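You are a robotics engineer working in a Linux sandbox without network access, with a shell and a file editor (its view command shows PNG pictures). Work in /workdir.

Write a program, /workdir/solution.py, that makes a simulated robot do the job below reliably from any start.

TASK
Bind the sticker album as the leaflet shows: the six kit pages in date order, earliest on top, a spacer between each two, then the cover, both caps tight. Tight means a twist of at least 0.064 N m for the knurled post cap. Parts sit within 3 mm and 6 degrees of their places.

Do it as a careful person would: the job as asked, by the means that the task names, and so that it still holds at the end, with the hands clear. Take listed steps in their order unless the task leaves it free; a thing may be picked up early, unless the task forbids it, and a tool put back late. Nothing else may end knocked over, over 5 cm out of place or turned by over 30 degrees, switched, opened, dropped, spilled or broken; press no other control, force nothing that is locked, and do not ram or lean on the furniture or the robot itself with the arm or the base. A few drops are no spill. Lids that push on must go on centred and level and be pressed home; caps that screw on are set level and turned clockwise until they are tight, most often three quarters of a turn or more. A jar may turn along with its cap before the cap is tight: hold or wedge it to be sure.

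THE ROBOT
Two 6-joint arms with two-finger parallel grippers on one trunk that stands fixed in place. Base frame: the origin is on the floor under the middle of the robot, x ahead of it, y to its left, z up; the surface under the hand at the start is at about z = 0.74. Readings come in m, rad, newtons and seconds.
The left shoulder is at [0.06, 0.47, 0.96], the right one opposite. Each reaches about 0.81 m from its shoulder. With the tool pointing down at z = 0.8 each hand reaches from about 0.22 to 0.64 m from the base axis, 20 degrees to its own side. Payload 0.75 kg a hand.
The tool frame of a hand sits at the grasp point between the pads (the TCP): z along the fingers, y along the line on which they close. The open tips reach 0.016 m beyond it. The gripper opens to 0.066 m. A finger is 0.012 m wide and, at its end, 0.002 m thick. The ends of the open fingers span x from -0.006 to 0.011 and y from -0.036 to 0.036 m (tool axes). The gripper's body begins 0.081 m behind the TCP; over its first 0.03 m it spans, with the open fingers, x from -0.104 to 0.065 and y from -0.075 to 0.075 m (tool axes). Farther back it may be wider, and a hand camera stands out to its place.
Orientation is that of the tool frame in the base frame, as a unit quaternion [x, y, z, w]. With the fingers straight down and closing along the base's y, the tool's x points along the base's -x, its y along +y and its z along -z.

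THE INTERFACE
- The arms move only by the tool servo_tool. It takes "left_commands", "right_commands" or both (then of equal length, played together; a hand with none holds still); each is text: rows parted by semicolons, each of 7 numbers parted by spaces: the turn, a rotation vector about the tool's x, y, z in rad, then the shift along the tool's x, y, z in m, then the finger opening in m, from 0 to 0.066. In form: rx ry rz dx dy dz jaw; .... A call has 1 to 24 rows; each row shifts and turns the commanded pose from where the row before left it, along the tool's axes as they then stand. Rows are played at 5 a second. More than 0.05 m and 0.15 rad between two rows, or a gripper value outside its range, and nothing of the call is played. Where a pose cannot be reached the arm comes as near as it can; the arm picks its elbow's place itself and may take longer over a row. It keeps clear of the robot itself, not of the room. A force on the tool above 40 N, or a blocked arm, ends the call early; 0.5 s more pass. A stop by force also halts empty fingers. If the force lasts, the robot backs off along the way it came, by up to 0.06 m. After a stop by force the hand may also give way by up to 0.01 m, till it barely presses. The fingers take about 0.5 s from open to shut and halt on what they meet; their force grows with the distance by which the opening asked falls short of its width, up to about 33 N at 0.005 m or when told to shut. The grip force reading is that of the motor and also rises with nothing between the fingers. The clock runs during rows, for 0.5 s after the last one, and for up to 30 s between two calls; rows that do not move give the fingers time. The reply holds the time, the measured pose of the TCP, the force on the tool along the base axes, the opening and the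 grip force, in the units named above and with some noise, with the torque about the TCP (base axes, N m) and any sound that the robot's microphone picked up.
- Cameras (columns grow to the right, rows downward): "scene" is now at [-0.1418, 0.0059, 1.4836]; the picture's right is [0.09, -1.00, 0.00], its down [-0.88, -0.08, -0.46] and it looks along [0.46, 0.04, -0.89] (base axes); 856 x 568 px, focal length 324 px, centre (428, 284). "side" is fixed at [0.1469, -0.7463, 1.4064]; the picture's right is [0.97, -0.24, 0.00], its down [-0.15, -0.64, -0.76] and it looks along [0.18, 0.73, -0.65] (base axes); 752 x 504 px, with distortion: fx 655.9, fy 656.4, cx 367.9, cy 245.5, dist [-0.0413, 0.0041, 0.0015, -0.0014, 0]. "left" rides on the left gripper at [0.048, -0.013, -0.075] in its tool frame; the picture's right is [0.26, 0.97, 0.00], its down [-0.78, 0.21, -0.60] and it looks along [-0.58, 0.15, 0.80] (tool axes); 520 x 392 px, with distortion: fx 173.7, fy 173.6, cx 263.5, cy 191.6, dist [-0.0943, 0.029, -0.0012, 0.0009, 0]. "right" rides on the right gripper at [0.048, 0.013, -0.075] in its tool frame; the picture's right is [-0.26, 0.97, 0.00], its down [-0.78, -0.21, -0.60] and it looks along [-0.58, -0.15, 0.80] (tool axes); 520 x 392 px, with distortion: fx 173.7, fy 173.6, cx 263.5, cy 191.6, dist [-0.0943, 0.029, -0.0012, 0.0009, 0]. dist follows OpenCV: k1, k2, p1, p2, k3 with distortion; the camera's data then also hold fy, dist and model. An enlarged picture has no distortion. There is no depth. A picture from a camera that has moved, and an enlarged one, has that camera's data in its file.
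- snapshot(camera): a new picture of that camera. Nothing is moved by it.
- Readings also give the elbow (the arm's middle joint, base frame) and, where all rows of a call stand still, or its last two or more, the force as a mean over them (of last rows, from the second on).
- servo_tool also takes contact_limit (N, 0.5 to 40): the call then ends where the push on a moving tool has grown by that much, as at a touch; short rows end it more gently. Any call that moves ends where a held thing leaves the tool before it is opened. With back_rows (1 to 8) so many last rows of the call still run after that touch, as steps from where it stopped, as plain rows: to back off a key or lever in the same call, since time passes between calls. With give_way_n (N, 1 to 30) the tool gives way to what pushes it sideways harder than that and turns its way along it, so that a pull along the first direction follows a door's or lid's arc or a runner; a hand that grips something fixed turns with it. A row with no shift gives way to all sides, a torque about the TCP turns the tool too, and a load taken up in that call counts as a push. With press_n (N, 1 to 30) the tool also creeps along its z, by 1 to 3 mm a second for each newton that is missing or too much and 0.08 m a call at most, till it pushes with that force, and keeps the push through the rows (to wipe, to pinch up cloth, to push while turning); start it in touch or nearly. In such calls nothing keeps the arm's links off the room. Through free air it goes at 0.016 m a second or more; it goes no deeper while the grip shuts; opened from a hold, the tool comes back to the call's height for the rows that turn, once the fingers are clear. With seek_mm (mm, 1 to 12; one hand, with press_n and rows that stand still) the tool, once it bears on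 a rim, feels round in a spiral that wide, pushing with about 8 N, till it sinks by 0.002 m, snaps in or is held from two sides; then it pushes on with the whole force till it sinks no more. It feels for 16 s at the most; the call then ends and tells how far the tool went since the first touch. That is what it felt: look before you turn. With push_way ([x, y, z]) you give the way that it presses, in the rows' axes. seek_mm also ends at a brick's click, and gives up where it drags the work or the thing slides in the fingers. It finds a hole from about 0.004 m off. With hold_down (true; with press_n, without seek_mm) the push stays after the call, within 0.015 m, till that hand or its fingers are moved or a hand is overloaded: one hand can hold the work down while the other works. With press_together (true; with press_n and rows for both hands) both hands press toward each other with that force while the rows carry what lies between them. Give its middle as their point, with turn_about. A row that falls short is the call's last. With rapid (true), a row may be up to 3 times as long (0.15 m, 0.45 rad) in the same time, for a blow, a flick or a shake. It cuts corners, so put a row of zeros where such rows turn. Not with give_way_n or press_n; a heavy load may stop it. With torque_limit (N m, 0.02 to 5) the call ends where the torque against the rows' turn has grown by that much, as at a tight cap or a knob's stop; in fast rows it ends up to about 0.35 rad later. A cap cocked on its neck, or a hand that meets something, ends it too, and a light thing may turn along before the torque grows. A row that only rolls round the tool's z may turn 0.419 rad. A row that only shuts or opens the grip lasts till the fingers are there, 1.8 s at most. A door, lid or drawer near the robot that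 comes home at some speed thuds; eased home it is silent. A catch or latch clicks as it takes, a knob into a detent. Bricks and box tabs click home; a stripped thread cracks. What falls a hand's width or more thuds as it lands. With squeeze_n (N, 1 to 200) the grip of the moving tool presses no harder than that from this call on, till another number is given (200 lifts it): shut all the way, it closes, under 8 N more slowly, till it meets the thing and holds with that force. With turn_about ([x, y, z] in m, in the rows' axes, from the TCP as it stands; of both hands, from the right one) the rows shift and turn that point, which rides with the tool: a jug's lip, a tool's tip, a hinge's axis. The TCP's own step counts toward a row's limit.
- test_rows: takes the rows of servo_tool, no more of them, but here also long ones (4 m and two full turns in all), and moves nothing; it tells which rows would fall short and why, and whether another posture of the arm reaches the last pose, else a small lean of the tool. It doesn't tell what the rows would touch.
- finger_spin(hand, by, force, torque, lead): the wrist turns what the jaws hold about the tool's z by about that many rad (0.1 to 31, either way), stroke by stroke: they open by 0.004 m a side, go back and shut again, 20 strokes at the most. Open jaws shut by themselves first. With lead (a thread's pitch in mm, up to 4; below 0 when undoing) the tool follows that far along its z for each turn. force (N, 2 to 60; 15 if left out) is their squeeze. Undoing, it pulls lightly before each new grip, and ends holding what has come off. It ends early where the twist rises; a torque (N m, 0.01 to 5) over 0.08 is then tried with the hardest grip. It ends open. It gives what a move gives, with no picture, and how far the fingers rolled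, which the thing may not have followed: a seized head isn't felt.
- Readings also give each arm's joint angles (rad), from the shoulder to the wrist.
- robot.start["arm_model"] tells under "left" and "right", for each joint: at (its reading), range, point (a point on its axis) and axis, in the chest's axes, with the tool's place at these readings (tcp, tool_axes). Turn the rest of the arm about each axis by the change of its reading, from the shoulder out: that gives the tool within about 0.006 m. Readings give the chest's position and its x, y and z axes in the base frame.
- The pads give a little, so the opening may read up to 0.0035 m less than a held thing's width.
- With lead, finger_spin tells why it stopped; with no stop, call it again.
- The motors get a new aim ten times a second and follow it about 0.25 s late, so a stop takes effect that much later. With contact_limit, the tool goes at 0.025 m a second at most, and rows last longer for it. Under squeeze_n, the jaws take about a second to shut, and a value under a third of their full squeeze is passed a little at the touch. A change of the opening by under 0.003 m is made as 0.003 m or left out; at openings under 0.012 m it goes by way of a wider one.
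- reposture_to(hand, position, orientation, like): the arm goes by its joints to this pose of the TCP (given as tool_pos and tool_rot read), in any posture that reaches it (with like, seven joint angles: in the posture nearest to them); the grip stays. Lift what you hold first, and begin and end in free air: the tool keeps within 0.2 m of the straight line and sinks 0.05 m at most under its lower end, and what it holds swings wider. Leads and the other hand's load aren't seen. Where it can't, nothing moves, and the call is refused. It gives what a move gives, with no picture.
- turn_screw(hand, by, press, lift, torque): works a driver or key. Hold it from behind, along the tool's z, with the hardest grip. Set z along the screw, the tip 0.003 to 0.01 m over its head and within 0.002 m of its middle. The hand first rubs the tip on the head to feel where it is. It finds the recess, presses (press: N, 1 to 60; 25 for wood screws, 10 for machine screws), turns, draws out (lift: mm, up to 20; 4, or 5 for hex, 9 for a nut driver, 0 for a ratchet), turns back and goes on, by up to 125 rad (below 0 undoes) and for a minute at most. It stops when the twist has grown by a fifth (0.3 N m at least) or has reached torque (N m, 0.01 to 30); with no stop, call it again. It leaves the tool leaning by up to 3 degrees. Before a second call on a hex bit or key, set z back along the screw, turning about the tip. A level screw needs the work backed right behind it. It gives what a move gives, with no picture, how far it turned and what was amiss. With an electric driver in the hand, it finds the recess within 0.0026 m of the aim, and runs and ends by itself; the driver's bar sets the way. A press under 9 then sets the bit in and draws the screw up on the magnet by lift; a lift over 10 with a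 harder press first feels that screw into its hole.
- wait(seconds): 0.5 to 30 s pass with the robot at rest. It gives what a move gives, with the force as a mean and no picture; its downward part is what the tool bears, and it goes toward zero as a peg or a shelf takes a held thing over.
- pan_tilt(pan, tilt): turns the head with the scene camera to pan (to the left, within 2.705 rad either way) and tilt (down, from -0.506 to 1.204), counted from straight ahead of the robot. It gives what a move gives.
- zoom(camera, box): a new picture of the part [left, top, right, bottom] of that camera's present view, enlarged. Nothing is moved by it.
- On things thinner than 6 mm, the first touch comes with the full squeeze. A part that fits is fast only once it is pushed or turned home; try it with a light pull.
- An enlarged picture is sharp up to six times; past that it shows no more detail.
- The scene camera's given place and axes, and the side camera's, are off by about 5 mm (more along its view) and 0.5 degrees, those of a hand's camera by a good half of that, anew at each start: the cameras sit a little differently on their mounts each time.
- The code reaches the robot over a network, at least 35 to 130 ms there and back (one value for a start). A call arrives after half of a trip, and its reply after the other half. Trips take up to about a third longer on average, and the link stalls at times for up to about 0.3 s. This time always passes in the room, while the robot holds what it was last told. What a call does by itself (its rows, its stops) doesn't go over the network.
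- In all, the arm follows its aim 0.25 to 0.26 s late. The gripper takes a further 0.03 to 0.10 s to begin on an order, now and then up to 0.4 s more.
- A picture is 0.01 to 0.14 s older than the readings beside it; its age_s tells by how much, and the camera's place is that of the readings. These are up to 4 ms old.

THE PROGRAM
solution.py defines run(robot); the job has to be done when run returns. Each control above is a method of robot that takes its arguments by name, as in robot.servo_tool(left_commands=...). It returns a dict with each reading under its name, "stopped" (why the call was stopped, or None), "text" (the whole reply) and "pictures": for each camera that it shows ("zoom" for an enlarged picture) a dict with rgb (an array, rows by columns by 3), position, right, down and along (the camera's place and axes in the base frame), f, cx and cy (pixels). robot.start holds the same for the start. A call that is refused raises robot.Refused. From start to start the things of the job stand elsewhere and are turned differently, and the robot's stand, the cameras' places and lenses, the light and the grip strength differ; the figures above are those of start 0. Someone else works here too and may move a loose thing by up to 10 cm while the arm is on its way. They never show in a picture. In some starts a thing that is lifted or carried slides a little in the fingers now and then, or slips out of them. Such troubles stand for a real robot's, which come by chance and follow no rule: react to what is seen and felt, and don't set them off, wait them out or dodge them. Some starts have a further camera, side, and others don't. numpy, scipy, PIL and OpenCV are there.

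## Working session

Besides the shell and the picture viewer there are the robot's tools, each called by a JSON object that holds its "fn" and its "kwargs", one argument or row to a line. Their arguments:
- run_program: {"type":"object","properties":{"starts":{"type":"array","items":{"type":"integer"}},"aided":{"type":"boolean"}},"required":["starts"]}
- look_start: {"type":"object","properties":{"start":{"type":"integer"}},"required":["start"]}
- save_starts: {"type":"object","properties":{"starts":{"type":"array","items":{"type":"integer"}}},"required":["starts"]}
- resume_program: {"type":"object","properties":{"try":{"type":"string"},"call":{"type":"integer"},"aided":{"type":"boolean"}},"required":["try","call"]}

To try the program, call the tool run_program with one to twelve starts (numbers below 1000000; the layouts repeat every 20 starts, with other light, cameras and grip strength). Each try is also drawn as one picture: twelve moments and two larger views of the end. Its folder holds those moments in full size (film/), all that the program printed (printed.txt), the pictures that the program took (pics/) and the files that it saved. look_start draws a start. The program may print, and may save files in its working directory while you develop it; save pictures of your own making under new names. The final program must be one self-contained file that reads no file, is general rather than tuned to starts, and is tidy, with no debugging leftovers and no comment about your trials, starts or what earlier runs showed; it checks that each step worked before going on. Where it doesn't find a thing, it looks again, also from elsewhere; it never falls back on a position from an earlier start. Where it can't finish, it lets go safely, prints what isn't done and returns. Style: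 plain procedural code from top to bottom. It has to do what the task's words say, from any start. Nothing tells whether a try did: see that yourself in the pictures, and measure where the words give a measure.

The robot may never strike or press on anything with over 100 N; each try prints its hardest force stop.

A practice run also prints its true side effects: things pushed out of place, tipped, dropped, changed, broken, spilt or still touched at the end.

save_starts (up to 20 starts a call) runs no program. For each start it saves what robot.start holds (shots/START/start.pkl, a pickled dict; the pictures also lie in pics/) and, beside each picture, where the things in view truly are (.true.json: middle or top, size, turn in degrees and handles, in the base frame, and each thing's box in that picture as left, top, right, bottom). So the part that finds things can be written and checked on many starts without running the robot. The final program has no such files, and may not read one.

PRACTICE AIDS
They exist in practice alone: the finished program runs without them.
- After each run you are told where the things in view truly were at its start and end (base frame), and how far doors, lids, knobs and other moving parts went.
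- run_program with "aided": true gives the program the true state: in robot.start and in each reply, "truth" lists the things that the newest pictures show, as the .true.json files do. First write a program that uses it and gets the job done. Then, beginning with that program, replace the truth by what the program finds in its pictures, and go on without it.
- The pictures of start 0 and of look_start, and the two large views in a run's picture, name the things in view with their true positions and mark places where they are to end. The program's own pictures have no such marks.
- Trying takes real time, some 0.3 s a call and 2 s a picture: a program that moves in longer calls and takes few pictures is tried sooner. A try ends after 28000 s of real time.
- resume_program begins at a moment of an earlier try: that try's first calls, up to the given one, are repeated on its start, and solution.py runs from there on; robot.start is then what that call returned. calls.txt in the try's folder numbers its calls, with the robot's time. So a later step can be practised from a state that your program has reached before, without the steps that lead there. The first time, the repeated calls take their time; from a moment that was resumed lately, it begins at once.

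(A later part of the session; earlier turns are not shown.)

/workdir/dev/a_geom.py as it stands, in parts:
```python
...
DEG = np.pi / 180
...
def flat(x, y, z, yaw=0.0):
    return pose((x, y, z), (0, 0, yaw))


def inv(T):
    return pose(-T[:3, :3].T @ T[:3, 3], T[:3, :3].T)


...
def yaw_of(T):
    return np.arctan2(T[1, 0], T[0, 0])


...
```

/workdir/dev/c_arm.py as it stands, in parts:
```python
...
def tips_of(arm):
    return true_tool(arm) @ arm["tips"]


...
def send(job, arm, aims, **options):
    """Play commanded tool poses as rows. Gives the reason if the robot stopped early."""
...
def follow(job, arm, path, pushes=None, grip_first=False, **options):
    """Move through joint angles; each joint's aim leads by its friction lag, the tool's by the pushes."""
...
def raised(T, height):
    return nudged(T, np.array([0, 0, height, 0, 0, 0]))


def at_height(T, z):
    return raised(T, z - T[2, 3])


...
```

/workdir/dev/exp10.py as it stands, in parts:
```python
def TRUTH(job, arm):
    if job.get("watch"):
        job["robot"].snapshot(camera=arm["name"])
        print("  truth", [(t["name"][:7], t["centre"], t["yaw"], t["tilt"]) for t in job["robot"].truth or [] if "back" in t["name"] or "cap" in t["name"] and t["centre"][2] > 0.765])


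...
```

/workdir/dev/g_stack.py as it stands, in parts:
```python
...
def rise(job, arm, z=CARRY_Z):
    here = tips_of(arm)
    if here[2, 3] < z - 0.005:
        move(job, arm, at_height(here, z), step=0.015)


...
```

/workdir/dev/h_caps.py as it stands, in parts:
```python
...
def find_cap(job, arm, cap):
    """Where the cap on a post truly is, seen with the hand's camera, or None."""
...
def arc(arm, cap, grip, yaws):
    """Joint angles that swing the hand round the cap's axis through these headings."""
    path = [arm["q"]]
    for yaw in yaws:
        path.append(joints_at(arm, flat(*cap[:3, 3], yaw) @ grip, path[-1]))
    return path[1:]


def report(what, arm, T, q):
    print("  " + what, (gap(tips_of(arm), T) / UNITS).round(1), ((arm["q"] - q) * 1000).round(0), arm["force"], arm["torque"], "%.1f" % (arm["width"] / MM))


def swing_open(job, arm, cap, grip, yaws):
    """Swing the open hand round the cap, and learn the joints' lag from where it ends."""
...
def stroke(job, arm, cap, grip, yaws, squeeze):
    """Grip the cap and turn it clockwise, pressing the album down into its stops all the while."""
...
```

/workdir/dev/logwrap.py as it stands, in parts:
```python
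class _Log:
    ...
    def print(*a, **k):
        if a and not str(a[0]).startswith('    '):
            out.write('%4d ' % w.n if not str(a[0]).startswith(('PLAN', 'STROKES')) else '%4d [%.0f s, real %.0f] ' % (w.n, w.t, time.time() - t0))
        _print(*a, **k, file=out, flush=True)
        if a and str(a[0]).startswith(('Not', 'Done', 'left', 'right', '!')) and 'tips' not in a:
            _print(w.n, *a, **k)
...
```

```bash
cd /workdir; cat dev/h_caps.py; cat dev/exp10.py; cat dev/main.py; cat dev/logwrap.py; cat dev/state.py; cat dev/build.sh; cat dev/plan_test.py dev/cap_plan_test.py
```

```text
# ---------------------------------------------------------------- the caps

CAP_OPENING = 0.030


def plan_strokes(job, cap):
    """Choose how a hand swings round a cap's axis: (arm, grip, headings in clockwise order)."""
    yaws = np.arange(95, -96, -5) * DEG
    options = []
    for arm in job["arms"]:
        for pitch in np.arange(0, 49, 4) * DEG:
            poses = np.array([flat(*cap[:3, 3], yaw) @ cap_grip(pitch) for yaw in yaws])
            cost = strain(job, arm, poses)
            for first in range(len(yaws)):
                for last in range(first + 6, min(first + 31, len(yaws))):
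                    worst = cost[first:last + 1].max()
                    options.append((30 / (last - first) + worst / 3 + pitch, arm, pitch, first, last, worst))
    cost, arm, pitch, first, last, worst = min(options, key=lambda option: option[0])
    if cost == np.inf:
        raise Unfinished("no hand can turn the cap")
    print("STROKES", arm["name"], "pitch %.0f from %.0f to %.0f worst %.1f" % (pitch / DEG, yaws[first] / DEG, yaws[last] / DEG, worst))
    return arm, cap_grip(pitch), np.linspace(yaws[first], yaws[last], (last - first) * 2 // 3 + 2)


def find_cap(job, arm, cap):
    """Where the cap on a post truly is, seen with the hand's camera, or None."""
    look(job, arm)
    camera = camera_of(arm)
    T = flat(*cap[:3, 3], np.arctan2(*(cap[:3, 3] - camera[:3, 3])[1::-1]))
    views = close_views(job, arm, "cap", T)[-1:]
    fits = [fit_edges(views, EDGES["cap"], inv(camera) @ raised(T, dz), [0.001, 0.001, 0.004, DEG, DEG, 0.1 * DEG],
                      (0.0012, 0.0008, 0.0005), inv(camera) @ T) for dz in np.arange(-0.0045, 0.005, 0.0015)]
    U, _, shown, fitted = max(fits, key=lambda fit: fit[3].sum())
    print("  cap %.2f" % fitted.mean(), (gap(camera @ U, at_height(T, MAT_Z)) / UNITS).round(2))
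    return camera @ U if fitted.mean() > 0.5 else None


def arc(arm, cap, grip, yaws):
    """Joint angles that swing the hand round the cap's axis through these headings."""
    path = [arm["q"]]
    for yaw in yaws:
        path.append(joints_at(arm, flat(*cap[:3, 3], yaw) @ grip, path[-1]))
    return path[1:]


def report(what, arm, T, q):
    print("  " + what, (gap(tips_of(arm), T) / UNITS).round(1), ((arm["q"] - q) * 1000).round(0), arm["force"], arm["torque"], "%.1f" % (arm["width"] / MM))


def swing_open(job, arm, cap, grip, yaws):
    """Swing the open hand round the cap, and learn the joints' lag from where it ends."""
    arm["jaw"] = CAP_OPENING
    path = arc(arm, cap, grip, yaws[1:])
    if not follow(job, arm, path, grip_first=True):
        arm["lag"] = arm["lag"] + 0.3 * np.clip(arm["q"] - path[-1], -0.02, 0.02) * (1 + np.outer([-1, 1], arm["way"])) / 2
    report("open", arm, flat(*cap[:3, 3], yaws[-1]) @ grip, path[-1])


def stroke(job, arm, cap, grip, yaws, squeeze):
    """Grip the cap and turn it clockwise, pressing the album down into its stops all the while."""
    arm["jaw"] = 0.0
    send(job, arm, [arm["aim"]], squeeze_n=squeeze)
    start = flat(*cap[:3, 3], yaws[0])
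    report("shut", arm, start @ grip, arm["q"])
    held = inv(start) @ tips_of(arm)
    held[1, 3] = 0
    path = arc(arm, cap, held, yaws)
    inward = job["back"][:3, :3] @ (-0.4, -0.4 * np.sign((inv(job["back"]) @ cap)[1, 3]), -1)
    shares = np.r_[0.7, np.ones(len(path)), 0]
    follow(job, arm, [path[0], *path, path[-1]], np.outer(shares, inward * job.get("press", 0.008)))
    report("turned", arm, flat(*cap[:3, 3], yaws[-1]) @ held, path[-1])
    TRUTH(job, arm)
    swing_open(job, arm, cap, grip, yaws[::-1])


def TRUTH(job, arm):
    if job.get("watch"):
        job["robot"].snapshot(camera=arm["name"])
        print("  truth", [(t["name"][:7], t["centre"], t["yaw"], t["tilt"]) for t in job["robot"].truth or [] if "back" in t["name"] or "cap" in t["name"] and t["centre"][2] > 0.765])


def cap_test(job, seat):
    for side in (-1,) if job['board'][1, 3] < -0.05 or job['board'][1, 3] > 0.05 else (1,):
        post = job["posts"] @ flat(0, side * HOLE_Y, 0)
        names = [n for n in job["parts"] if n.startswith("cap")]
        name, arm, T, grip, target = plan_carry(job, names, raised(post, 0.035))
        print("take", take(job, arm, name, T, grip))
        ok = thread(job, arm, at_height(target, MAT_Z))
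        print("thread", ok)
        if not ok:
            return
        cap = flat(*post[:2, 3], held_pose(arm)[2, 3])
        let_go(job, arm)
        arm, grip, yaws = plan_strokes(job, cap)
        first = flat(*cap[:3, 3], yaws[0]) @ grip
        go_over(job, arm, first, CAP_OPENING)
        sure_look(job, arm)
        settle(job, arm, raised(first, 0.012))
        sure_look(job, arm)
        settle(job, arm, first)
        for way in (1, -1):
            swing_open(job, arm, cap, grip, yaws[::way])
            seen = find_cap(job, arm, cap)
        cap = at_height(cap, seen[2, 3])
        span = yaws[0] - yaws[-1]
        turned, heights = 0, []
        squeezes = [10, 10, 10, 14, 14, 20, 20, 28, 200]
        for k in range(70):
            job["watch"] = k < 3 or k % 2 == 0 or cap[2, 3] - MAT_Z < 0.031
            done = cap[2, 3] - MAT_Z < seat + 0.0002 or (len(heights) > 4 and heights[-1] < MAT_Z + 0.0305 and heights[-4] - heights[-1] < 0.0002) or len(squeezes) < 9
            if done and not squeezes:
                break
            squeeze = squeezes.pop(0) if done else 10
            print("stroke", k, "squeeze", squeeze, "turns %.2f" % (turned / 2 / np.pi))
            stroke(job, arm, cap, grip, yaws, squeeze)
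            turned += span
            cap = raised(cap, -0.0008 * span / 2 / np.pi * (not done))
            if job["watch"] or k % 2 == 0:
                seen = find_cap(job, arm, cap)
                TRUTH(job, arm)
                if seen is None or seen[2, 3] > cap[2, 3] + 0.0015:
                    print("Not found or lifted")
                    break
                else:
                    cap = at_height(cap, seen[2, 3])
                    heights.append(cap[2, 3])
        rise(job, arm)
        job["bound"]["cap bound %d" % side] = cap
        if not job.get("both"):
            break


def run(robot):
    np.set_printoptions(suppress=True, precision=3, linewidth=200)
    start = robot.start
    job = {"robot": robot, "arms": [make_arm(start, name) for name in ("left", "right")], "bound": {}, "parts": {}, "risers": [],
           "wide": {name: view_of(start["pictures"][name]) for name in ("left", "right")}}
    for arm in job["arms"]:
        park(job, arm)
        find_fingertips(job, arm)
    survey(job, find_board(job))
    cap_test(job, 0.020)


def run(robot):
    np.set_printoptions(suppress=True, precision=2, linewidth=200)
    start = robot.start
    job = {"robot": robot, "arms": [make_arm(start, name) for name in ("left", "right")], "bound": {}, "parts": {}, "risers": [],
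           "wide": {name: view_of(start["pictures"][name]) for name in ("left", "right")}}
    try:
        for arm in job["arms"]:
            park(job, arm)
            find_fingertips(job, arm)
        survey(job, find_board(job))
        stack(job)
    except Unfinished as trouble:
        print("Not done:", trouble)


class _Log:
    def __init__(s, robot):
        s.r = robot; s.start = robot.start; s.Refused = robot.Refused; s.log = []; s.n = 0; s.t = 0
    def __getattr__(s, name):
        f = getattr(s.r, name)
        def g(**kw):
            s.n += 1
            r = f(**kw)
            s.t = r.get('time', s.t)
            s.truth = r.get('truth')
            s.log.append((s.n, name, kw, {k: v for k, v in r.items() if k != 'pictures'}))
            return r
        return g
    def save(s):
        import pickle
        pickle.dump(({k: v for k, v in s.start.items() if k != 'pictures'}, s.log), open('log.pkl', 'wb'))


_run, _print = run, print


def run(robot):
    global print
    import traceback, time
    t0 = time.time()
    w = _Log(robot)
    out = open('debug.txt', 'w')
    def print(*a, **k):
        if a and not str(a[0]).startswith('    '):
            out.write('%4d ' % w.n if not str(a[0]).startswith(('PLAN', 'STROKES')) else '%4d [%.0f s, real %.0f] ' % (w.n, w.t, time.time() - t0))
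        _print(*a, **k, file=out, flush=True)
        if a and str(a[0]).startswith(('Not', 'Done', 'left', 'right', '!')) and 'tips' not in a:
            _print(w.n, *a, **k)
    try:
        _run(w)
    except Exception:
        _print(traceback.format_exc()[-700:])
    finally:
        out.write('END sim %.0f real %.0f' % (w.t, time.time() - t0))
        out.close()
        w.save()
"""state.py RUN [call]: replay a run with its own code, write the job as it was when call+1 was asked for to tmp/state_RUN.py"""
import sys,pickle,base64,zlib,io,contextlib; sys.path.insert(0,'/workdir/dev'); import replay
run=sys.argv[1]; last=int(sys.argv[2]) if len(sys.argv)>2 else 10**9
G=replay.load_code(f'runs/{run}/solution.py'); F=replay.Fake(run); F.L=[e for e in F.L if e[0]<=last]
keep={}
park=G['park']
def p(job,arm): keep['job']=job; return park(job,arm)
G['park']=p; G['print']=lambda *a,**k:None
send=G['send']
def s(job,arm,aims,**o):
    if F.i>=len(F.L): raise replay.End()
    return send(job,arm,aims,**o)
G['send']=s
try: G['run'](F)
except replay.End: pass
job=dict(keep['job']); job.pop('robot')
import numpy as np
job['wide']={k:{**v,'rgb':np.zeros(v['rgb'].shape,np.uint8)} for k,v in job['wide'].items()}
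print(F.i,len(F.L),list(job['parts']),list(job['bound']))
open(f'tmp/state_{run}.py','w').write('\n\ndef saved_job(robot):\n    import pickle, base64, zlib\n    return {**pickle.loads(zlib.decompress(base64.b64decode(%r))), "robot": robot}\n'%base64.b64encode(zlib.compress(pickle.dumps(job))))
#!/bin/bash
# usage: build.sh main_file [nolog]
cd /workdir
cat dev/a_geom.py dev/b_vis.py dev/c_arm.py dev/d_look.py $(ls dev/[e-h]_*.py 2>/dev/null) $1 > solution.py
[ -z "$2" ] && cat dev/logwrap.py >> solution.py
python3 -m py_compile solution.py && wc -l solution.py
import sys,pickle,time,json; sys.path.insert(0,'dev')
import replay,util; G=replay.load_code('solution.py'); globals().update(G)
def make(k):
    st=pickle.load(open('shots/%d/start.pkl'%k,'rb')); t=json.load(open('shots/%d/pics/000_scene.true.json'%k))
    t=t if isinstance(t,list) else t.get('things',t)
    bx,by=[x for x in t if 'board' in x['name']][0]['centre'][:2]
    W={n:flat(bx+.129,by+y,.757) for n,y in zip(['brown','green','red','orange','purple','blue','cover'],[.308,.22,.132,.044,-.22,-.308,-.132])}
    for i,y in enumerate([.3,.21,.12,-.21,-.3]): W['spacer %d'%i]=flat(bx-.1,by+y,.757)
    job=dict(arms=[make_arm(st,n) for n in('left','right')],board=flat(bx,by,.749),back=flat(bx+.129,by-.044,.749),bound={},risers=list(W.items()))
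    for i,x in enumerate([x for x in t if 'cap' in x['name']]): W['cap %d'%i]=flat(*x['centre'][:2],.749)
    job['parts']=W; return job
if __name__=='__main__':
  for k in map(int,sys.argv[1:]):
    job=make(k); out=[]; G['print']=lambda *a: out.append(' '.join(str(x) for x in a[1:]).replace('array','').replace('direct','').replace('cost ','c').replace('pitch ','p').replace('spacer ','s').replace('left','L').replace('right','R'))
    def bind(job,wanted,goal):
        for _ in range(3):
            names=[n for n in job['parts'] if n.split()[0]==wanted]
            try: name,arm,T,grip,target=plan_carry(job,names,goal)
            except Unfinished as e: out.append('!!!'+str(e)); return
            if target is goal: del job['parts'][name]; return
            job['parts'][name]=target
    G['bind']=bind; t=time.time(); stack(job); print(k,job['board'][:2,3],'%.1fs'%(time.time()-t),' | '.join(out))
import sys; sys.path.insert(0,'dev')
from plan_test import *
for k in map(int,sys.argv[1:]):
    job=make(k); job['posts']=job['back']; job['bound']={'cover':raised(job['back'],.027)}
    job['parts']={n:T for n,T in job['parts'].items() if n.startswith('cap')}
    print(k, job['board'][:2,3])
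    for side in (1,-1):
        post=job['posts']@flat(0,side*HOLE_Y,0.035); t=time.time()
        name,*_=plan_carry(job,list(job['parts']),post); del job['parts'][name]
        arm,grip,yaws=plan_strokes(job,post)
        q=arm['q']; Q=[]
        for y in yaws:
            for _ in range(3): q=joints_at(arm,flat(*post[:3,3],y)@grip,q)
            Q.append(q)
        print('      q', (np.array(Q)[[0,len(Q)//2,-1]]/DEG).round(0).tolist(), '%.1fs'%(time.time()-t))
```

View /workdir/start0/pics/000_side.png

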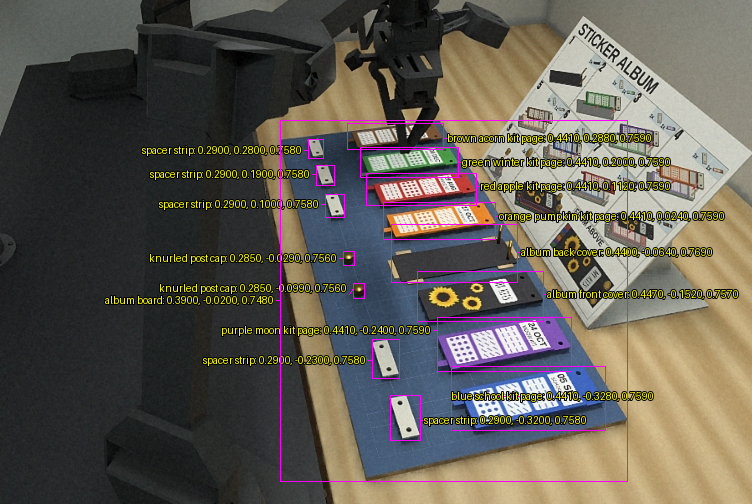

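```bash
cd /workdir; ls runs | tail -12; grep -v "look\|cap 0\.\|cap 1\." runs/018_start0/debug.txt | tail -60 | cut -c1-220
```

```text
014_start3
014_start6
015_start6
016_start6
017_start0
017_start18
017_start6
017_start8
018_start0
018_start18
018_start6
018_start8
  93   turned [ 0.6 -1.2 -0.3  0.1  0.  -0.5] [-2.  1. -1. -0.  3.  7.] [-4.8 -5.1 -0.2] [ 0.04 -0.06  0.06] 15.2
  94   open [ 0.8  0.1  0.3 -0.   0.2  0. ] [ -1.   5. -12.  -1.   9.   4.] [-5.1 -2.9  0.3] [-0.03 -0.08 -0.04] 30.0
  94 stroke 6 squeeze 10 turns 1.75
  95   shut [1.2 1.  0.8 0.4 0.2 0.2] [0. 0. 0. 0. 0. 0.] [-6.4 -4.4  3.9] [ 0.05 -0.01 -0.03] 15.6
  96   turned [ 0.6 -0.9 -0.3  0.1  0.  -0.5] [-1.  2. -3.  0.  4.  5.] [-4.1 -5.2  0.1] [ 0.05 -0.05  0.05] 15.6
  97   truth [('knurled', [0.519, -0.045, 0.79], 43.0, 1), ('album b', [0.44, -0.064, 0.769], -90.0, 0)]
  98   open [ 0.6 -1.2 -0.4  0.1 -0.1 -0. ] [-2. -1.  4.  2. -3. -5.] [-5.6 -3.2  0.3] [-0.01 -0.1  -0.01] 30.4
 101   truth [('knurled', [0.519, -0.045, 0.79], 43.0, 0), ('album b', [0.44, -0.064, 0.769], -90.0, 0)]
 101 stroke 7 squeeze 10 turns 2.04
 102   shut [ 0.8  0.2 -0.4  0.2  0.2  0.2] [0. 0. 0. 0. 0. 0.] [-0.9 -0.4  3.6] [ 0.08 -0.01 -0.01] 15.6
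 103   turned [ 0.6 -1.1 -0.4  0.1  0.  -0.4] [-2.  1. -0.  0.  1.  4.] [-3.8 -6.   1.2] [ 0.06 -0.09  0.08] 15.6
 104   open [-0.3  0.7  0.8 -0.   0.1 -0.3] [ 1. -1. -0. -1. -0.  8.] [-5.8 -3.4  1.5] [ 0.03 -0.03 -0.05] 29.6
 104 stroke 8 squeeze 10 turns 2.33
 105   shut [0.1 0.6 1.9 0.2 0.1 0.3] [0. 0. 0. 0. 0. 0.] [-1.4 -1.4  0.4] [-0.06  0.03  0.1 ] 15.2
 106   turned [ 0.3 -0.9 -0.3  0.   0.2 -0.6] [-2.  4. -8.  5.  9.  2.] [-5.2 -5.9 -1. ] [ 0.09 -0.08  0.13] 15.2
 107   truth [('knurled', [0.519, -0.045, 0.792], -164.0, 1), ('album b', [0.44, -0.064, 0.771], -90.0, 1)]
 108   open [ 0.5 -1.7  0.1  0.1  0.2 -0.1] [-4. -1.  3.  3.  1. -3.] [-5.8 -3.8  1.4] [-0.01 -0.03 -0.03] 30.0
 111   truth [('knurled', [0.519, -0.045, 0.789], -164.0, 0), ('album b', [0.44, -0.064, 0.769], -90.0, 0)]
 111 stroke 9 squeeze 10 turns 2.62
 112   shut [ 1.1 -0.1  0.5  0.4  0.1  0.5] [0. 0. 0. 0. 0. 0.] [2.3 0.  4.5] [-0.06  0.08  0.07] 15.6
 113   turned [ 0.4 -0.5 -0.5  0.2  0.1 -0.7] [-1.  4. -8.  2.  7.  8.] [-4.5 -5.9  0.9] [ 0.02 -0.01  0.06] 15.2
 114   open [ 0.2 -0.5  1.1  0.1 -0.  -0.2] [-1. -4.  5.  1. -2.  0.] [-5.6 -3.6  0.7] [-0.01 -0.1  -0.02] 30.4
 114 stroke 10 squeeze 10 turns 2.92
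 115   shut [ 0.7 -0.2  1.   0.1  0.   0.2] [0. 0. 0. 0. 0. 0.] [-4.8 -1.9  3.5] [ 0.05 -0.03 -0.03] 15.6
 116   turned [ 1.  -0.9 -0.2  0.2 -0.3 -0.5] [-1. -0.  2. -5. -2. 13.] [-4.4 -6.1 -0.2] [ 0.1  -0.06  0.04] 15.6
 117   truth [('knurled', [0.519, -0.046, 0.79], -13.0, 0), ('album b', [0.44, -0.064, 0.77], -90.0, 0)]
 118   open [ 0.5  0.1  0.5 -0.3  0.   0.1] [  1.   4. -12.  -7.   9.   7.] [-6.7 -3.8  0.7] [-0.02 -0.07 -0.07] 29.6
 121   truth [('knurled', [0.519, -0.045, 0.789], -13.0, 0), ('album b', [0.44, -0.064, 0.769], -90.0, 0)]
 121 stroke 11 squeeze 10 turns 3.21
 122   shut [ 1.   0.1  1.  -0.1  0.1  0.6] [0. 0. 0. 0. 0. 0.] [-8.2 -4.3  1.8] [ 0.01  0.   -0.03] 15.2
 123   turned [ 0.2 -0.8  0.1  0.4  0.2 -0.5] [-3. -2.  3.  5. -2.  5.] [-5.4 -5.4 -0.5] [ 0.09 -0.05  0.09] 15.2
 124   open [-0.3 -0.6  0.4  0.1 -0.4 -0.1] [  0.  -9.  18.   2. -14.  -7.] [-6.1 -2.8  0.8] [-0.06 -0.09 -0.06] 30.0
 124 stroke 12 squeeze 10 turns 3.50
 125   shut [ 0.4 -1.   0.9  0.1 -0.   0.2] [0. 0. 0. 0. 0. 0.] [-6.3 -4.9  1.6] [-0.02 -0.09 -0.02] 15.2
 126   turned [ 0.1 -1.  -0.4  0.1 -0.1 -0.7] [-0.  1.  0. -3.  3. 13.] [-4.8 -5.1  0.2] [ 0.11 -0.04  0.09] 15.2
 127   truth [('knurled', [0.519, -0.046, 0.791], 142.0, 1), ('album b', [0.44, -0.064, 0.771], -90.0, 1)]
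 128   open [ 1.1 -0.7  0.8  0.   0.1  0.1] [-3.  3. -7.  0.  7. -0.] [-5.4 -3.4  1.2] [-0.06 -0.07 -0.02] 30.4
 131   truth [('knurled', [0.519, -0.045, 0.788], 142.0, 0), ('album b', [0.44, -0.064, 0.769], -90.0, 0)]
 131 stroke 13 squeeze 10 turns 3.79
 132   shut [1.4 0.4 0.3 0.4 0.2 0.2] [0. 0. 0. 0. 0. 0.] [-3.9 -2.   3.5] [ 0.08 -0.02 -0.01] 15.6
 133   turned [ 0.4 -0.8 -0.9 -0.   0.  -0.5] [-1.  4. -5. -1.  5.  7.] [-5.  -4.7 -0.3] [ 0.11 -0.03  0.1 ] 15.2
 134   open [ 0.2 -0.7 -1.1  0.1 -0.1 -0.3] [ -1.  -4.  13.   3. -12.  -3.] [-5.5 -4.1  1.5] [-0.02 -0.1   0.01] 30.0
 134 stroke 14 squeeze 10 turns 4.08
 135   shut [ 0.4  0.2 -0.6  0.1  0.2  0.4] [0. 0. 0. 0. 0. 0.] [-2.8 -0.4  1.4] [ 0.05 -0.1  -0.02] 15.6
 136   turned [-0.5 -1.5 -2.3 -0.1  0.1 -0.6] [ 0.  4.  0. -3.  4. 11.] [-4.5 -5.6 -0.3] [ 0.08 -0.05  0.11] 15.2
 137   truth [('knurled', [0.519, -0.046, 0.789], 55.0, 1), ('album b', [0.439, -0.062, 0.771], -92.0, 1)]
 138   open [ 0.5 -0.7  0.   0.3 -0.  -0. ] [-2. -2.  5.  6. -4. -7.] [-5.4 -4.1  1.1] [ 0.01 -0.01 -0.07] 30.4
 141   truth [('knurled', [0.519, -0.046, 0.788], 55.0, 1), ('album b', [0.439, -0.062, 0.771], -92.0, 1)]
 141 stroke 15 squeeze 10 turns 4.38
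 142   shut [ 0.6 -0.5  0.6  0.1  0.1  0.5] [0. 0. 0. 0. 0. 0.] [-5.1 -2.2  0.9] [ 0.07  0.04 -0.03] 15.6
 143   turned [ 0.6 -1.  -1.  -0.2  0.1 -0.5] [ -1.   6. -10.   0.  10.   3.] [-4.2 -6.1 -0.7] [ 0.06 -0.04  0.04] 14.8
 144   open [-0.5  0.1  0.1 -0.1  0.1  0.2] [ 1.  1. -2. -1.  3. -0.] [-6.  -3.6  1.5] [ 0.   -0.05 -0.04] 29.6
 144 stroke 16 squeeze 10 turns 4.67
 145   shut [0.1 0.2 0.6 0.2 0.  0.6] [0. 0. 0. 0. 0. 0.] [0.3 0.5 1.6] [-0.05  0.08  0.06] 15.6
 146   turned [ 2.3 -3.8 -1.6 -0.4  0.2 -0.7] [-6.  7. -9.  0. 11. -0.] [-2.8 -5.   0.1] [ 0.08 -0.01  0.08] 13.3
 147   truth [('knurled', [0.51, -0.047, 0.791], 36.0, 5), ('album b', [0.429, -0.04, 0.773], -110.0, 5)]
 148   open [-0.5 -0.4 -0.2 -0.1 -0.1  0. ] [ 0. -3.  6. -1. -3. -2.] [-4.3 -2.8  0.6] [ 0.01 -0.07 -0.05] 30.4
 151   truth [('knurled', [0.511, -0.049, 0.789], 35.0, 3), ('album b', [0.43, -0.04, 0.771], -110.0, 3)]
 151 Not found or lifted
END sim 268 real 500
```

```bash
cd /workdir; python3 - <<'E'
s=open('dev/h_caps.py').read()
a=s.index('def stroke(')
s=s[:a]+'''def stroke(job, arm, cap, grip, yaws, squeeze, **options):
    """Grip the cap and turn it clockwise, pressing the album down into its stops all the while."""
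    arm["jaw"] = 0.0
    send(job, arm, [arm["aim"]], squeeze_n=squeeze)
    start = flat(*cap[:3, 3], yaws[0])
    report("shut", arm, start @ grip, arm["q"])
    held = inv(start) @ tips_of(arm)
    held[1, 3] = 0
    path = arc(arm, cap, held, yaws)
    inward = job["back"][:3, :3] @ (-0.3, -0.3 * np.sign((inv(job["back"]) @ cap)[1, 3]), -1)
    shares = np.r_[0.7, np.ones(len(path))]
    stop = follow(job, arm, [path[0], *path], np.outer(shares, inward * job.get("press", 0.010)), **options)
    report("turned", arm, flat(*cap[:3, 3], yaws[-1]) @ held, path[-1])
    TRUTH(job, arm)
    reached = yaw_of(tips_of(arm) @ inv(held))
    swing_open(job, arm, cap, grip, np.r_[reached, yaws[yaws > reached + 0.02][::-1]] if reached < yaws[0] - 0.03 else yaws[[0, 0]])
    return stop, yaws[0] - reached
'''
open('dev/h_caps.py','w').write(s)
s=open('dev/exp10.py').read()
a=s.index('        span = yaws[0]'); b=s.index('        rise(job, arm)\n        job["bound"]')
s=s[:a]+'''        turned, limit = 0, 0.04
        tests = [(6, 0.05), (10, 0.05), (10, 0.08), (10, 0.12), (10, None), (14, 0.12), (14, 0.16), (14, None), (20, 0.16), (20, 0.25), (20, None), (200, 0.25), (200, 0.4), (200, None)]
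        done = False
        for k in range(70):
            job["watch"] = k < 2 or k % 3 == 0 or turned > 3.4 * 2 * np.pi
            if done and not tests:
                break
            squeeze, lim = tests.pop(0) if done else (10, limit)
            print("stroke", k, "squeeze", squeeze, "limit", lim, "turns %.2f" % (turned / 2 / np.pi))
            stop, angle = stroke(job, arm, cap, grip, yaws[:5] if done else yaws, squeeze, **({"torque_limit": lim} if lim else {}))
            print("  angle %.0f" % (angle / DEG), stop)
            turned += angle
            cap = raised(cap, -0.0008 * angle / 2 / np.pi * (not done))
            if stop and turned < 3.6 * 2 * np.pi:
                limit += 0.02
            elif stop or turned > 4.4 * 2 * np.pi:
                done = True
            if job["watch"]:
                seen = find_cap(job, arm, cap)
                TRUTH(job, arm)
                if seen is None or seen[2, 3] > cap[2, 3] + 0.0015:
                    print("Not found or lifted")
                    break
                else:
                    cap = at_height(cap, seen[2, 3])
'''+s[b:]
open('dev/exp11.py','w').write(s)
E
dev/build.sh dev/exp11.py
```

```text
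1440 solution.py
```

{"fn": "run_program", "kwargs": {
  "starts": [0,6,8,14],
  "aided": true
}}

```text
start 0: the program ran to its end; ended at 266 s after 148 calls; force stops 0; side effects: none; picture: runs/019_start0/film.png
truly, at the start (base frame, m): green winter kit page middle [0.441, 0.2, 0.759], turned -90.0 degrees; spacer strip middle [0.29, 0.28, 0.758], turned -90.0 degrees; purple moon kit page middle [0.441, -0.24, 0.759], turned -90.0 degrees; spacer strip middle [0.29, 0.19, 0.758], turned -90.0 degrees; orange pumpkin kit page middle [0.441, 0.024, 0.759], turned -90.0 degrees; spacer strip middle [0.29, 0.1, 0.758], turned -90.0 degrees; brown acorn kit page middle [0.441, 0.288, 0.759], turned -90.0 degrees; spacer strip middle [0.29, -0.23, 0.758], turned -90.0 degrees; blue school kit page middle [0.441, -0.328, 0.759], turned -90.0 degrees; spacer strip middle [0.29, -0.32, 0.758], turned -90.0 degrees; red apple kit page middle [0.441, 0.112, 0.759], turned -90.0 degrees; album front cover middle [0.447, -0.152, 0.757], turned -90.0 degrees; knurled post cap middle [0.285, -0.029, 0.756], turned 90.0 degrees; knurled post cap middle [0.285, -0.099, 0.756], turned 90.0 degrees; album back cover middle [0.44, -0.064, 0.769], turned -90.0 degrees; album board middle [0.39, -0.02, 0.748], turned -90.0 degrees
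truly, at the end (base frame, m): green winter kit page middle [0.441, 0.2, 0.759], turned -90.0 degrees; spacer strip middle [0.29, 0.28, 0.758], turned -90.0 degrees; purple moon kit page middle [0.441, -0.24, 0.759], turned -90.0 degrees; spacer strip middle [0.29, 0.19, 0.758], turned -90.0 degrees; orange pumpkin kit page middle [0.441, 0.024, 0.759], turned -90.0 degrees; spacer strip middle [0.29, 0.1, 0.758], turned -90.0 degrees; brown acorn kit page middle [0.441, 0.288, 0.759], turned -90.0 degrees; spacer strip middle [0.29, -0.23, 0.758], turned -90.0 degrees; blue school kit page middle [0.441, -0.328, 0.759], turned -90.0 degrees; spacer strip middle [0.29, -0.32, 0.758], turned -90.0 degrees; red apple kit page middle [0.441, 0.112, 0.759], turned -90.0 degrees; album front cover middle [0.447, -0.152, 0.757], turned -90.0 degrees; knurled post cap middle [0.52, -0.042, 0.791], turned 51.0 degrees; knurled post cap middle [0.285, -0.099, 0.756], turned 90.0 degrees; album back cover middle [0.442, -0.063, 0.771], turned -89.0 degrees; album leaflet middle [0.672, -0.023, 0.873], turned -90.0 degrees
142 right arm stopped: stopped in row 4 (right hand): the torque grew by the amount asked; the commanded pose is now the measured one
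147 Not found or lifted

start 6: the program ran to its end; ended at 331 s after 210 calls; force stops 0; side effects: none; picture: runs/019_start6/film.png
truly, at the start (base frame, m): green winter kit page middle [0.441, 0.15, 0.759], turned -90.0 degrees; spacer strip middle [0.29, 0.23, 0.758], turned -90.0 degrees; purple moon kit page middle [0.441, -0.29, 0.759], turned -90.0 degrees; spacer strip middle [0.29, 0.14, 0.758], turned -90.0 degrees; orange pumpkin kit page middle [0.441, -0.026, 0.759], turned -90.0 degrees; spacer strip middle [0.29, 0.05, 0.758], turned -90.0 degrees; brown acorn kit page middle [0.441, 0.238, 0.759], turned -90.0 degrees; spacer strip middle [0.29, -0.28, 0.758], turned -90.0 degrees; blue school kit page middle [0.441, -0.378, 0.759], turned -90.0 degrees; spacer strip middle [0.29, -0.37, 0.758], turned -90.0 degrees; red apple kit page middle [0.441, 0.062, 0.759], turned -90.0 degrees; album front cover middle [0.447, -0.202, 0.757], turned -90.0 degrees; knurled post cap middle [0.285, -0.079, 0.756], turned 90.0 degrees; knurled post cap middle [0.285, -0.149, 0.756], turned 90.0 degrees; album board middle [0.39, -0.07, 0.748], turned -90.0 degrees; album back cover middle [0.44, -0.114, 0.769], turned -90.0 degrees
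truly, at the end (base frame, m): green winter kit page middle [0.441, 0.15, 0.759], turned -90.0 degrees; spacer strip middle [0.29, 0.23, 0.758], turned -90.0 degrees; purple moon kit page middle [0.441, -0.29, 0.759], turned -90.0 degrees; spacer strip middle [0.29, 0.14, 0.758], turned -90.0 degrees; orange pumpkin kit page middle [0.441, -0.026, 0.759], turned -90.0 degrees; spacer strip middle [0.29, 0.05, 0.758], turned -90.0 degrees; brown acorn kit page middle [0.441, 0.238, 0.759], turned -90.0 degrees; spacer strip middle [0.29, -0.28, 0.758], turned -90.0 degrees; blue school kit page middle [0.441, -0.378, 0.759], turned -90.0 degrees; spacer strip middle [0.29, -0.37, 0.758], turned -90.0 degrees; red apple kit page middle [0.441, 0.062, 0.759], turned -90.0 degrees; album front cover middle [0.447, -0.202, 0.757], turned -90.0 degrees; knurled post cap middle [0.519, -0.132, 0.788], turned 30.0 degrees; knurled post cap middle [0.285, -0.149, 0.756], turned 90.0 degrees; album back cover middle [0.44, -0.113, 0.769], turned -90.0 degrees; album board middle [0.39, -0.07, 0.748], turned -90.0 degrees

start 8: the program ran to its end; ended at 31 s after 19 calls; force stops 0; side effects: none; picture: runs/019_start8/film.png
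truly, at the start (base frame, m): green winter kit page middle [0.491, 0.2, 0.759], turned -90.0 degrees; spacer strip middle [0.34, 0.28, 0.758], turned -90.0 degrees; purple moon kit page middle [0.491, -0.24, 0.759], turned -90.0 degrees; spacer strip middle [0.34, 0.19, 0.758], turned -90.0 degrees; orange pumpkin kit page middle [0.491, 0.024, 0.759], turned -90.0 degrees; spacer strip middle [0.34, 0.1, 0.758], turned -90.0 degrees; brown acorn kit page middle [0.491, 0.288, 0.759], turned -90.0 degrees; spacer strip middle [0.34, -0.23, 0.758], turned -90.0 degrees; blue school kit page middle [0.491, -0.328, 0.759], turned -90.0 degrees; spacer strip middle [0.34, -0.32, 0.758], turned -90.0 degrees; red apple kit page middle [0.491, 0.112, 0.759], turned -90.0 degrees; album front cover middle [0.497, -0.152, 0.757], turned -90.0 degrees; knurled post cap middle [0.335, -0.029, 0.756], turned 90.0 degrees; knurled post cap middle [0.335, -0.099, 0.756], turned 90.0 degrees; album board middle [0.44, -0.02, 0.748], turned -90.0 degrees; album back cover middle [0.49, -0.064, 0.769], turned -90.0 degrees
truly, at the end (base frame, m): green winter kit page middle [0.491, 0.2, 0.759], turned -90.0 degrees; spacer strip middle [0.34, 0.28, 0.758], turned -90.0 degrees; purple moon kit page middle [0.491, -0.24, 0.759], turned -90.0 degrees; spacer strip middle [0.34, 0.19, 0.758], turned -90.0 degrees; orange pumpkin kit page middle [0.491, 0.024, 0.759], turned -90.0 degrees; spacer strip middle [0.34, 0.1, 0.758], turned -90.0 degrees; brown acorn kit page middle [0.491, 0.288, 0.759], turned -90.0 degrees; spacer strip middle [0.34, -0.23, 0.758], turned -90.0 degrees; blue school kit page middle [0.491, -0.328, 0.759], turned -90.0 degrees; spacer strip middle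 [0.34, -0.32, 0.758], turned -90.0 degrees; red apple kit page middle [0.491, 0.112, 0.759], turned -90.0 degrees; album front cover middle [0.497, -0.152, 0.757], turned -90.0 degrees; knurled post cap middle [0.337, 0.043, 0.756], turned 85.0 degrees; knurled post cap middle [0.335, -0.099, 0.756], turned 90.0 degrees; album board middle [0.44, -0.02, 0.748], turned -90.0 degrees; album back cover middle [0.49, -0.064, 0.769], turned -90.0 degrees
Traceback (most recent call last):
  File "solution.py", line 1434, in run
    _run(w)
    ~~~~^^^
  File "solution.py", line 1397, in run
    cap_test(job, 0.020)
    ~~~~~~~~^^^^^^^^^^^^
  File "solution.py", line 1340, in cap_test
    ok = thread(job, arm, at_height(target, MAT_Z))
  File "solution.py", line 1162, in thread
    if move(job, arm, at_height(held_pose(arm), over[2, 3]) @ inv(arm["grip"]), over @ inv(arm["grip"])):
                                ~~~~~~~~~^^^^^
  File "solution.py", line 1006, in held_pose
    return tips_of(arm) @ arm["grip"]
                          ~~~^^^^^^^^
KeyError: 'grip'

start 14: the program ran to its end; ended at 71 s after 59 calls; force stops 0; side effects: none; picture: runs/019_start14/film.png
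truly, at the start (base frame, m): green winter kit page middle [0.491, 0.25, 0.759], turned -90.0 degrees; spacer strip middle [0.34, 0.33, 0.758], turned -90.0 degrees; purple moon kit page middle [0.491, -0.19, 0.759], turned -90.0 degrees; spacer strip middle [0.34, 0.24, 0.758], turned -90.0 degrees; orange pumpkin kit page middle [0.491, 0.074, 0.759], turned -90.0 degrees; spacer strip middle [0.34, 0.15, 0.758], turned -90.0 degrees; brown acorn kit page middle [0.491, 0.338, 0.759], turned -90.0 degrees; spacer strip middle [0.34, -0.18, 0.758], turned -90.0 degrees; blue school kit page middle [0.491, -0.278, 0.759], turned -90.0 degrees; spacer strip middle [0.34, -0.27, 0.758], turned -90.0 degrees; red apple kit page middle [0.491, 0.162, 0.759], turned -90.0 degrees; album front cover middle [0.497, -0.102, 0.757], turned -90.0 degrees; knurled post cap middle [0.364, 0.012, 0.756], turned -49.0 degrees; knurled post cap middle [0.349, -0.05, 0.756], turned -134.0 degrees; album board middle [0.44, 0.03, 0.748], turned -90.0 degrees; album back cover middle [0.49, -0.014, 0.769], turned -90.0 degrees
truly, at the end (base frame, m): green winter kit page middle [0.491, 0.25, 0.759], turned -90.0 degrees; spacer strip middle [0.34, 0.33, 0.758], turned -90.0 degrees; purple moon kit page middle [0.491, -0.19, 0.759], turned -90.0 degrees; spacer strip middle [0.34, 0.24, 0.758], turned -90.0 degrees; orange pumpkin kit page middle [0.491, 0.074, 0.759], turned -90.0 degrees; spacer strip middle [0.34, 0.15, 0.758], turned -90.0 degrees; brown acorn kit page middle [0.491, 0.338, 0.759], turned -90.0 degrees; spacer strip middle [0.34, -0.18, 0.758], turned -90.0 degrees; blue school kit page middle [0.491, -0.278, 0.759], turned -90.0 degrees; spacer strip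 middle [0.34, -0.27, 0.758], turned -90.0 degrees; red apple kit page middle [0.491, 0.162, 0.759], turned -90.0 degrees; album front cover middle [0.497, -0.102, 0.757], turned -90.0 degrees; knurled post cap middle [0.364, 0.012, 0.756], turned -49.0 degrees; knurled post cap middle [0.569, 0.005, 0.791], turned -164.0 degrees; album back cover middle [0.49, -0.014, 0.769], turned -90.0 degrees; album board middle [0.44, 0.03, 0.748], turned -90.0 degrees
Traceback (most recent call last):
  File "solution.py", line 1434, in run
    _run(w)
    ~~~~^^^
  File "solution.py", line 1397, in run
    cap_test(job, 0.020)
    ~~~~~~~~^^^^^^^^^^^^
  File "solution.py", line 1356, in cap_test
    cap = at_height(cap, seen[2, 3])
                         ~~~~^^^^^^
TypeError: 'NoneType' object is not subscriptable
```

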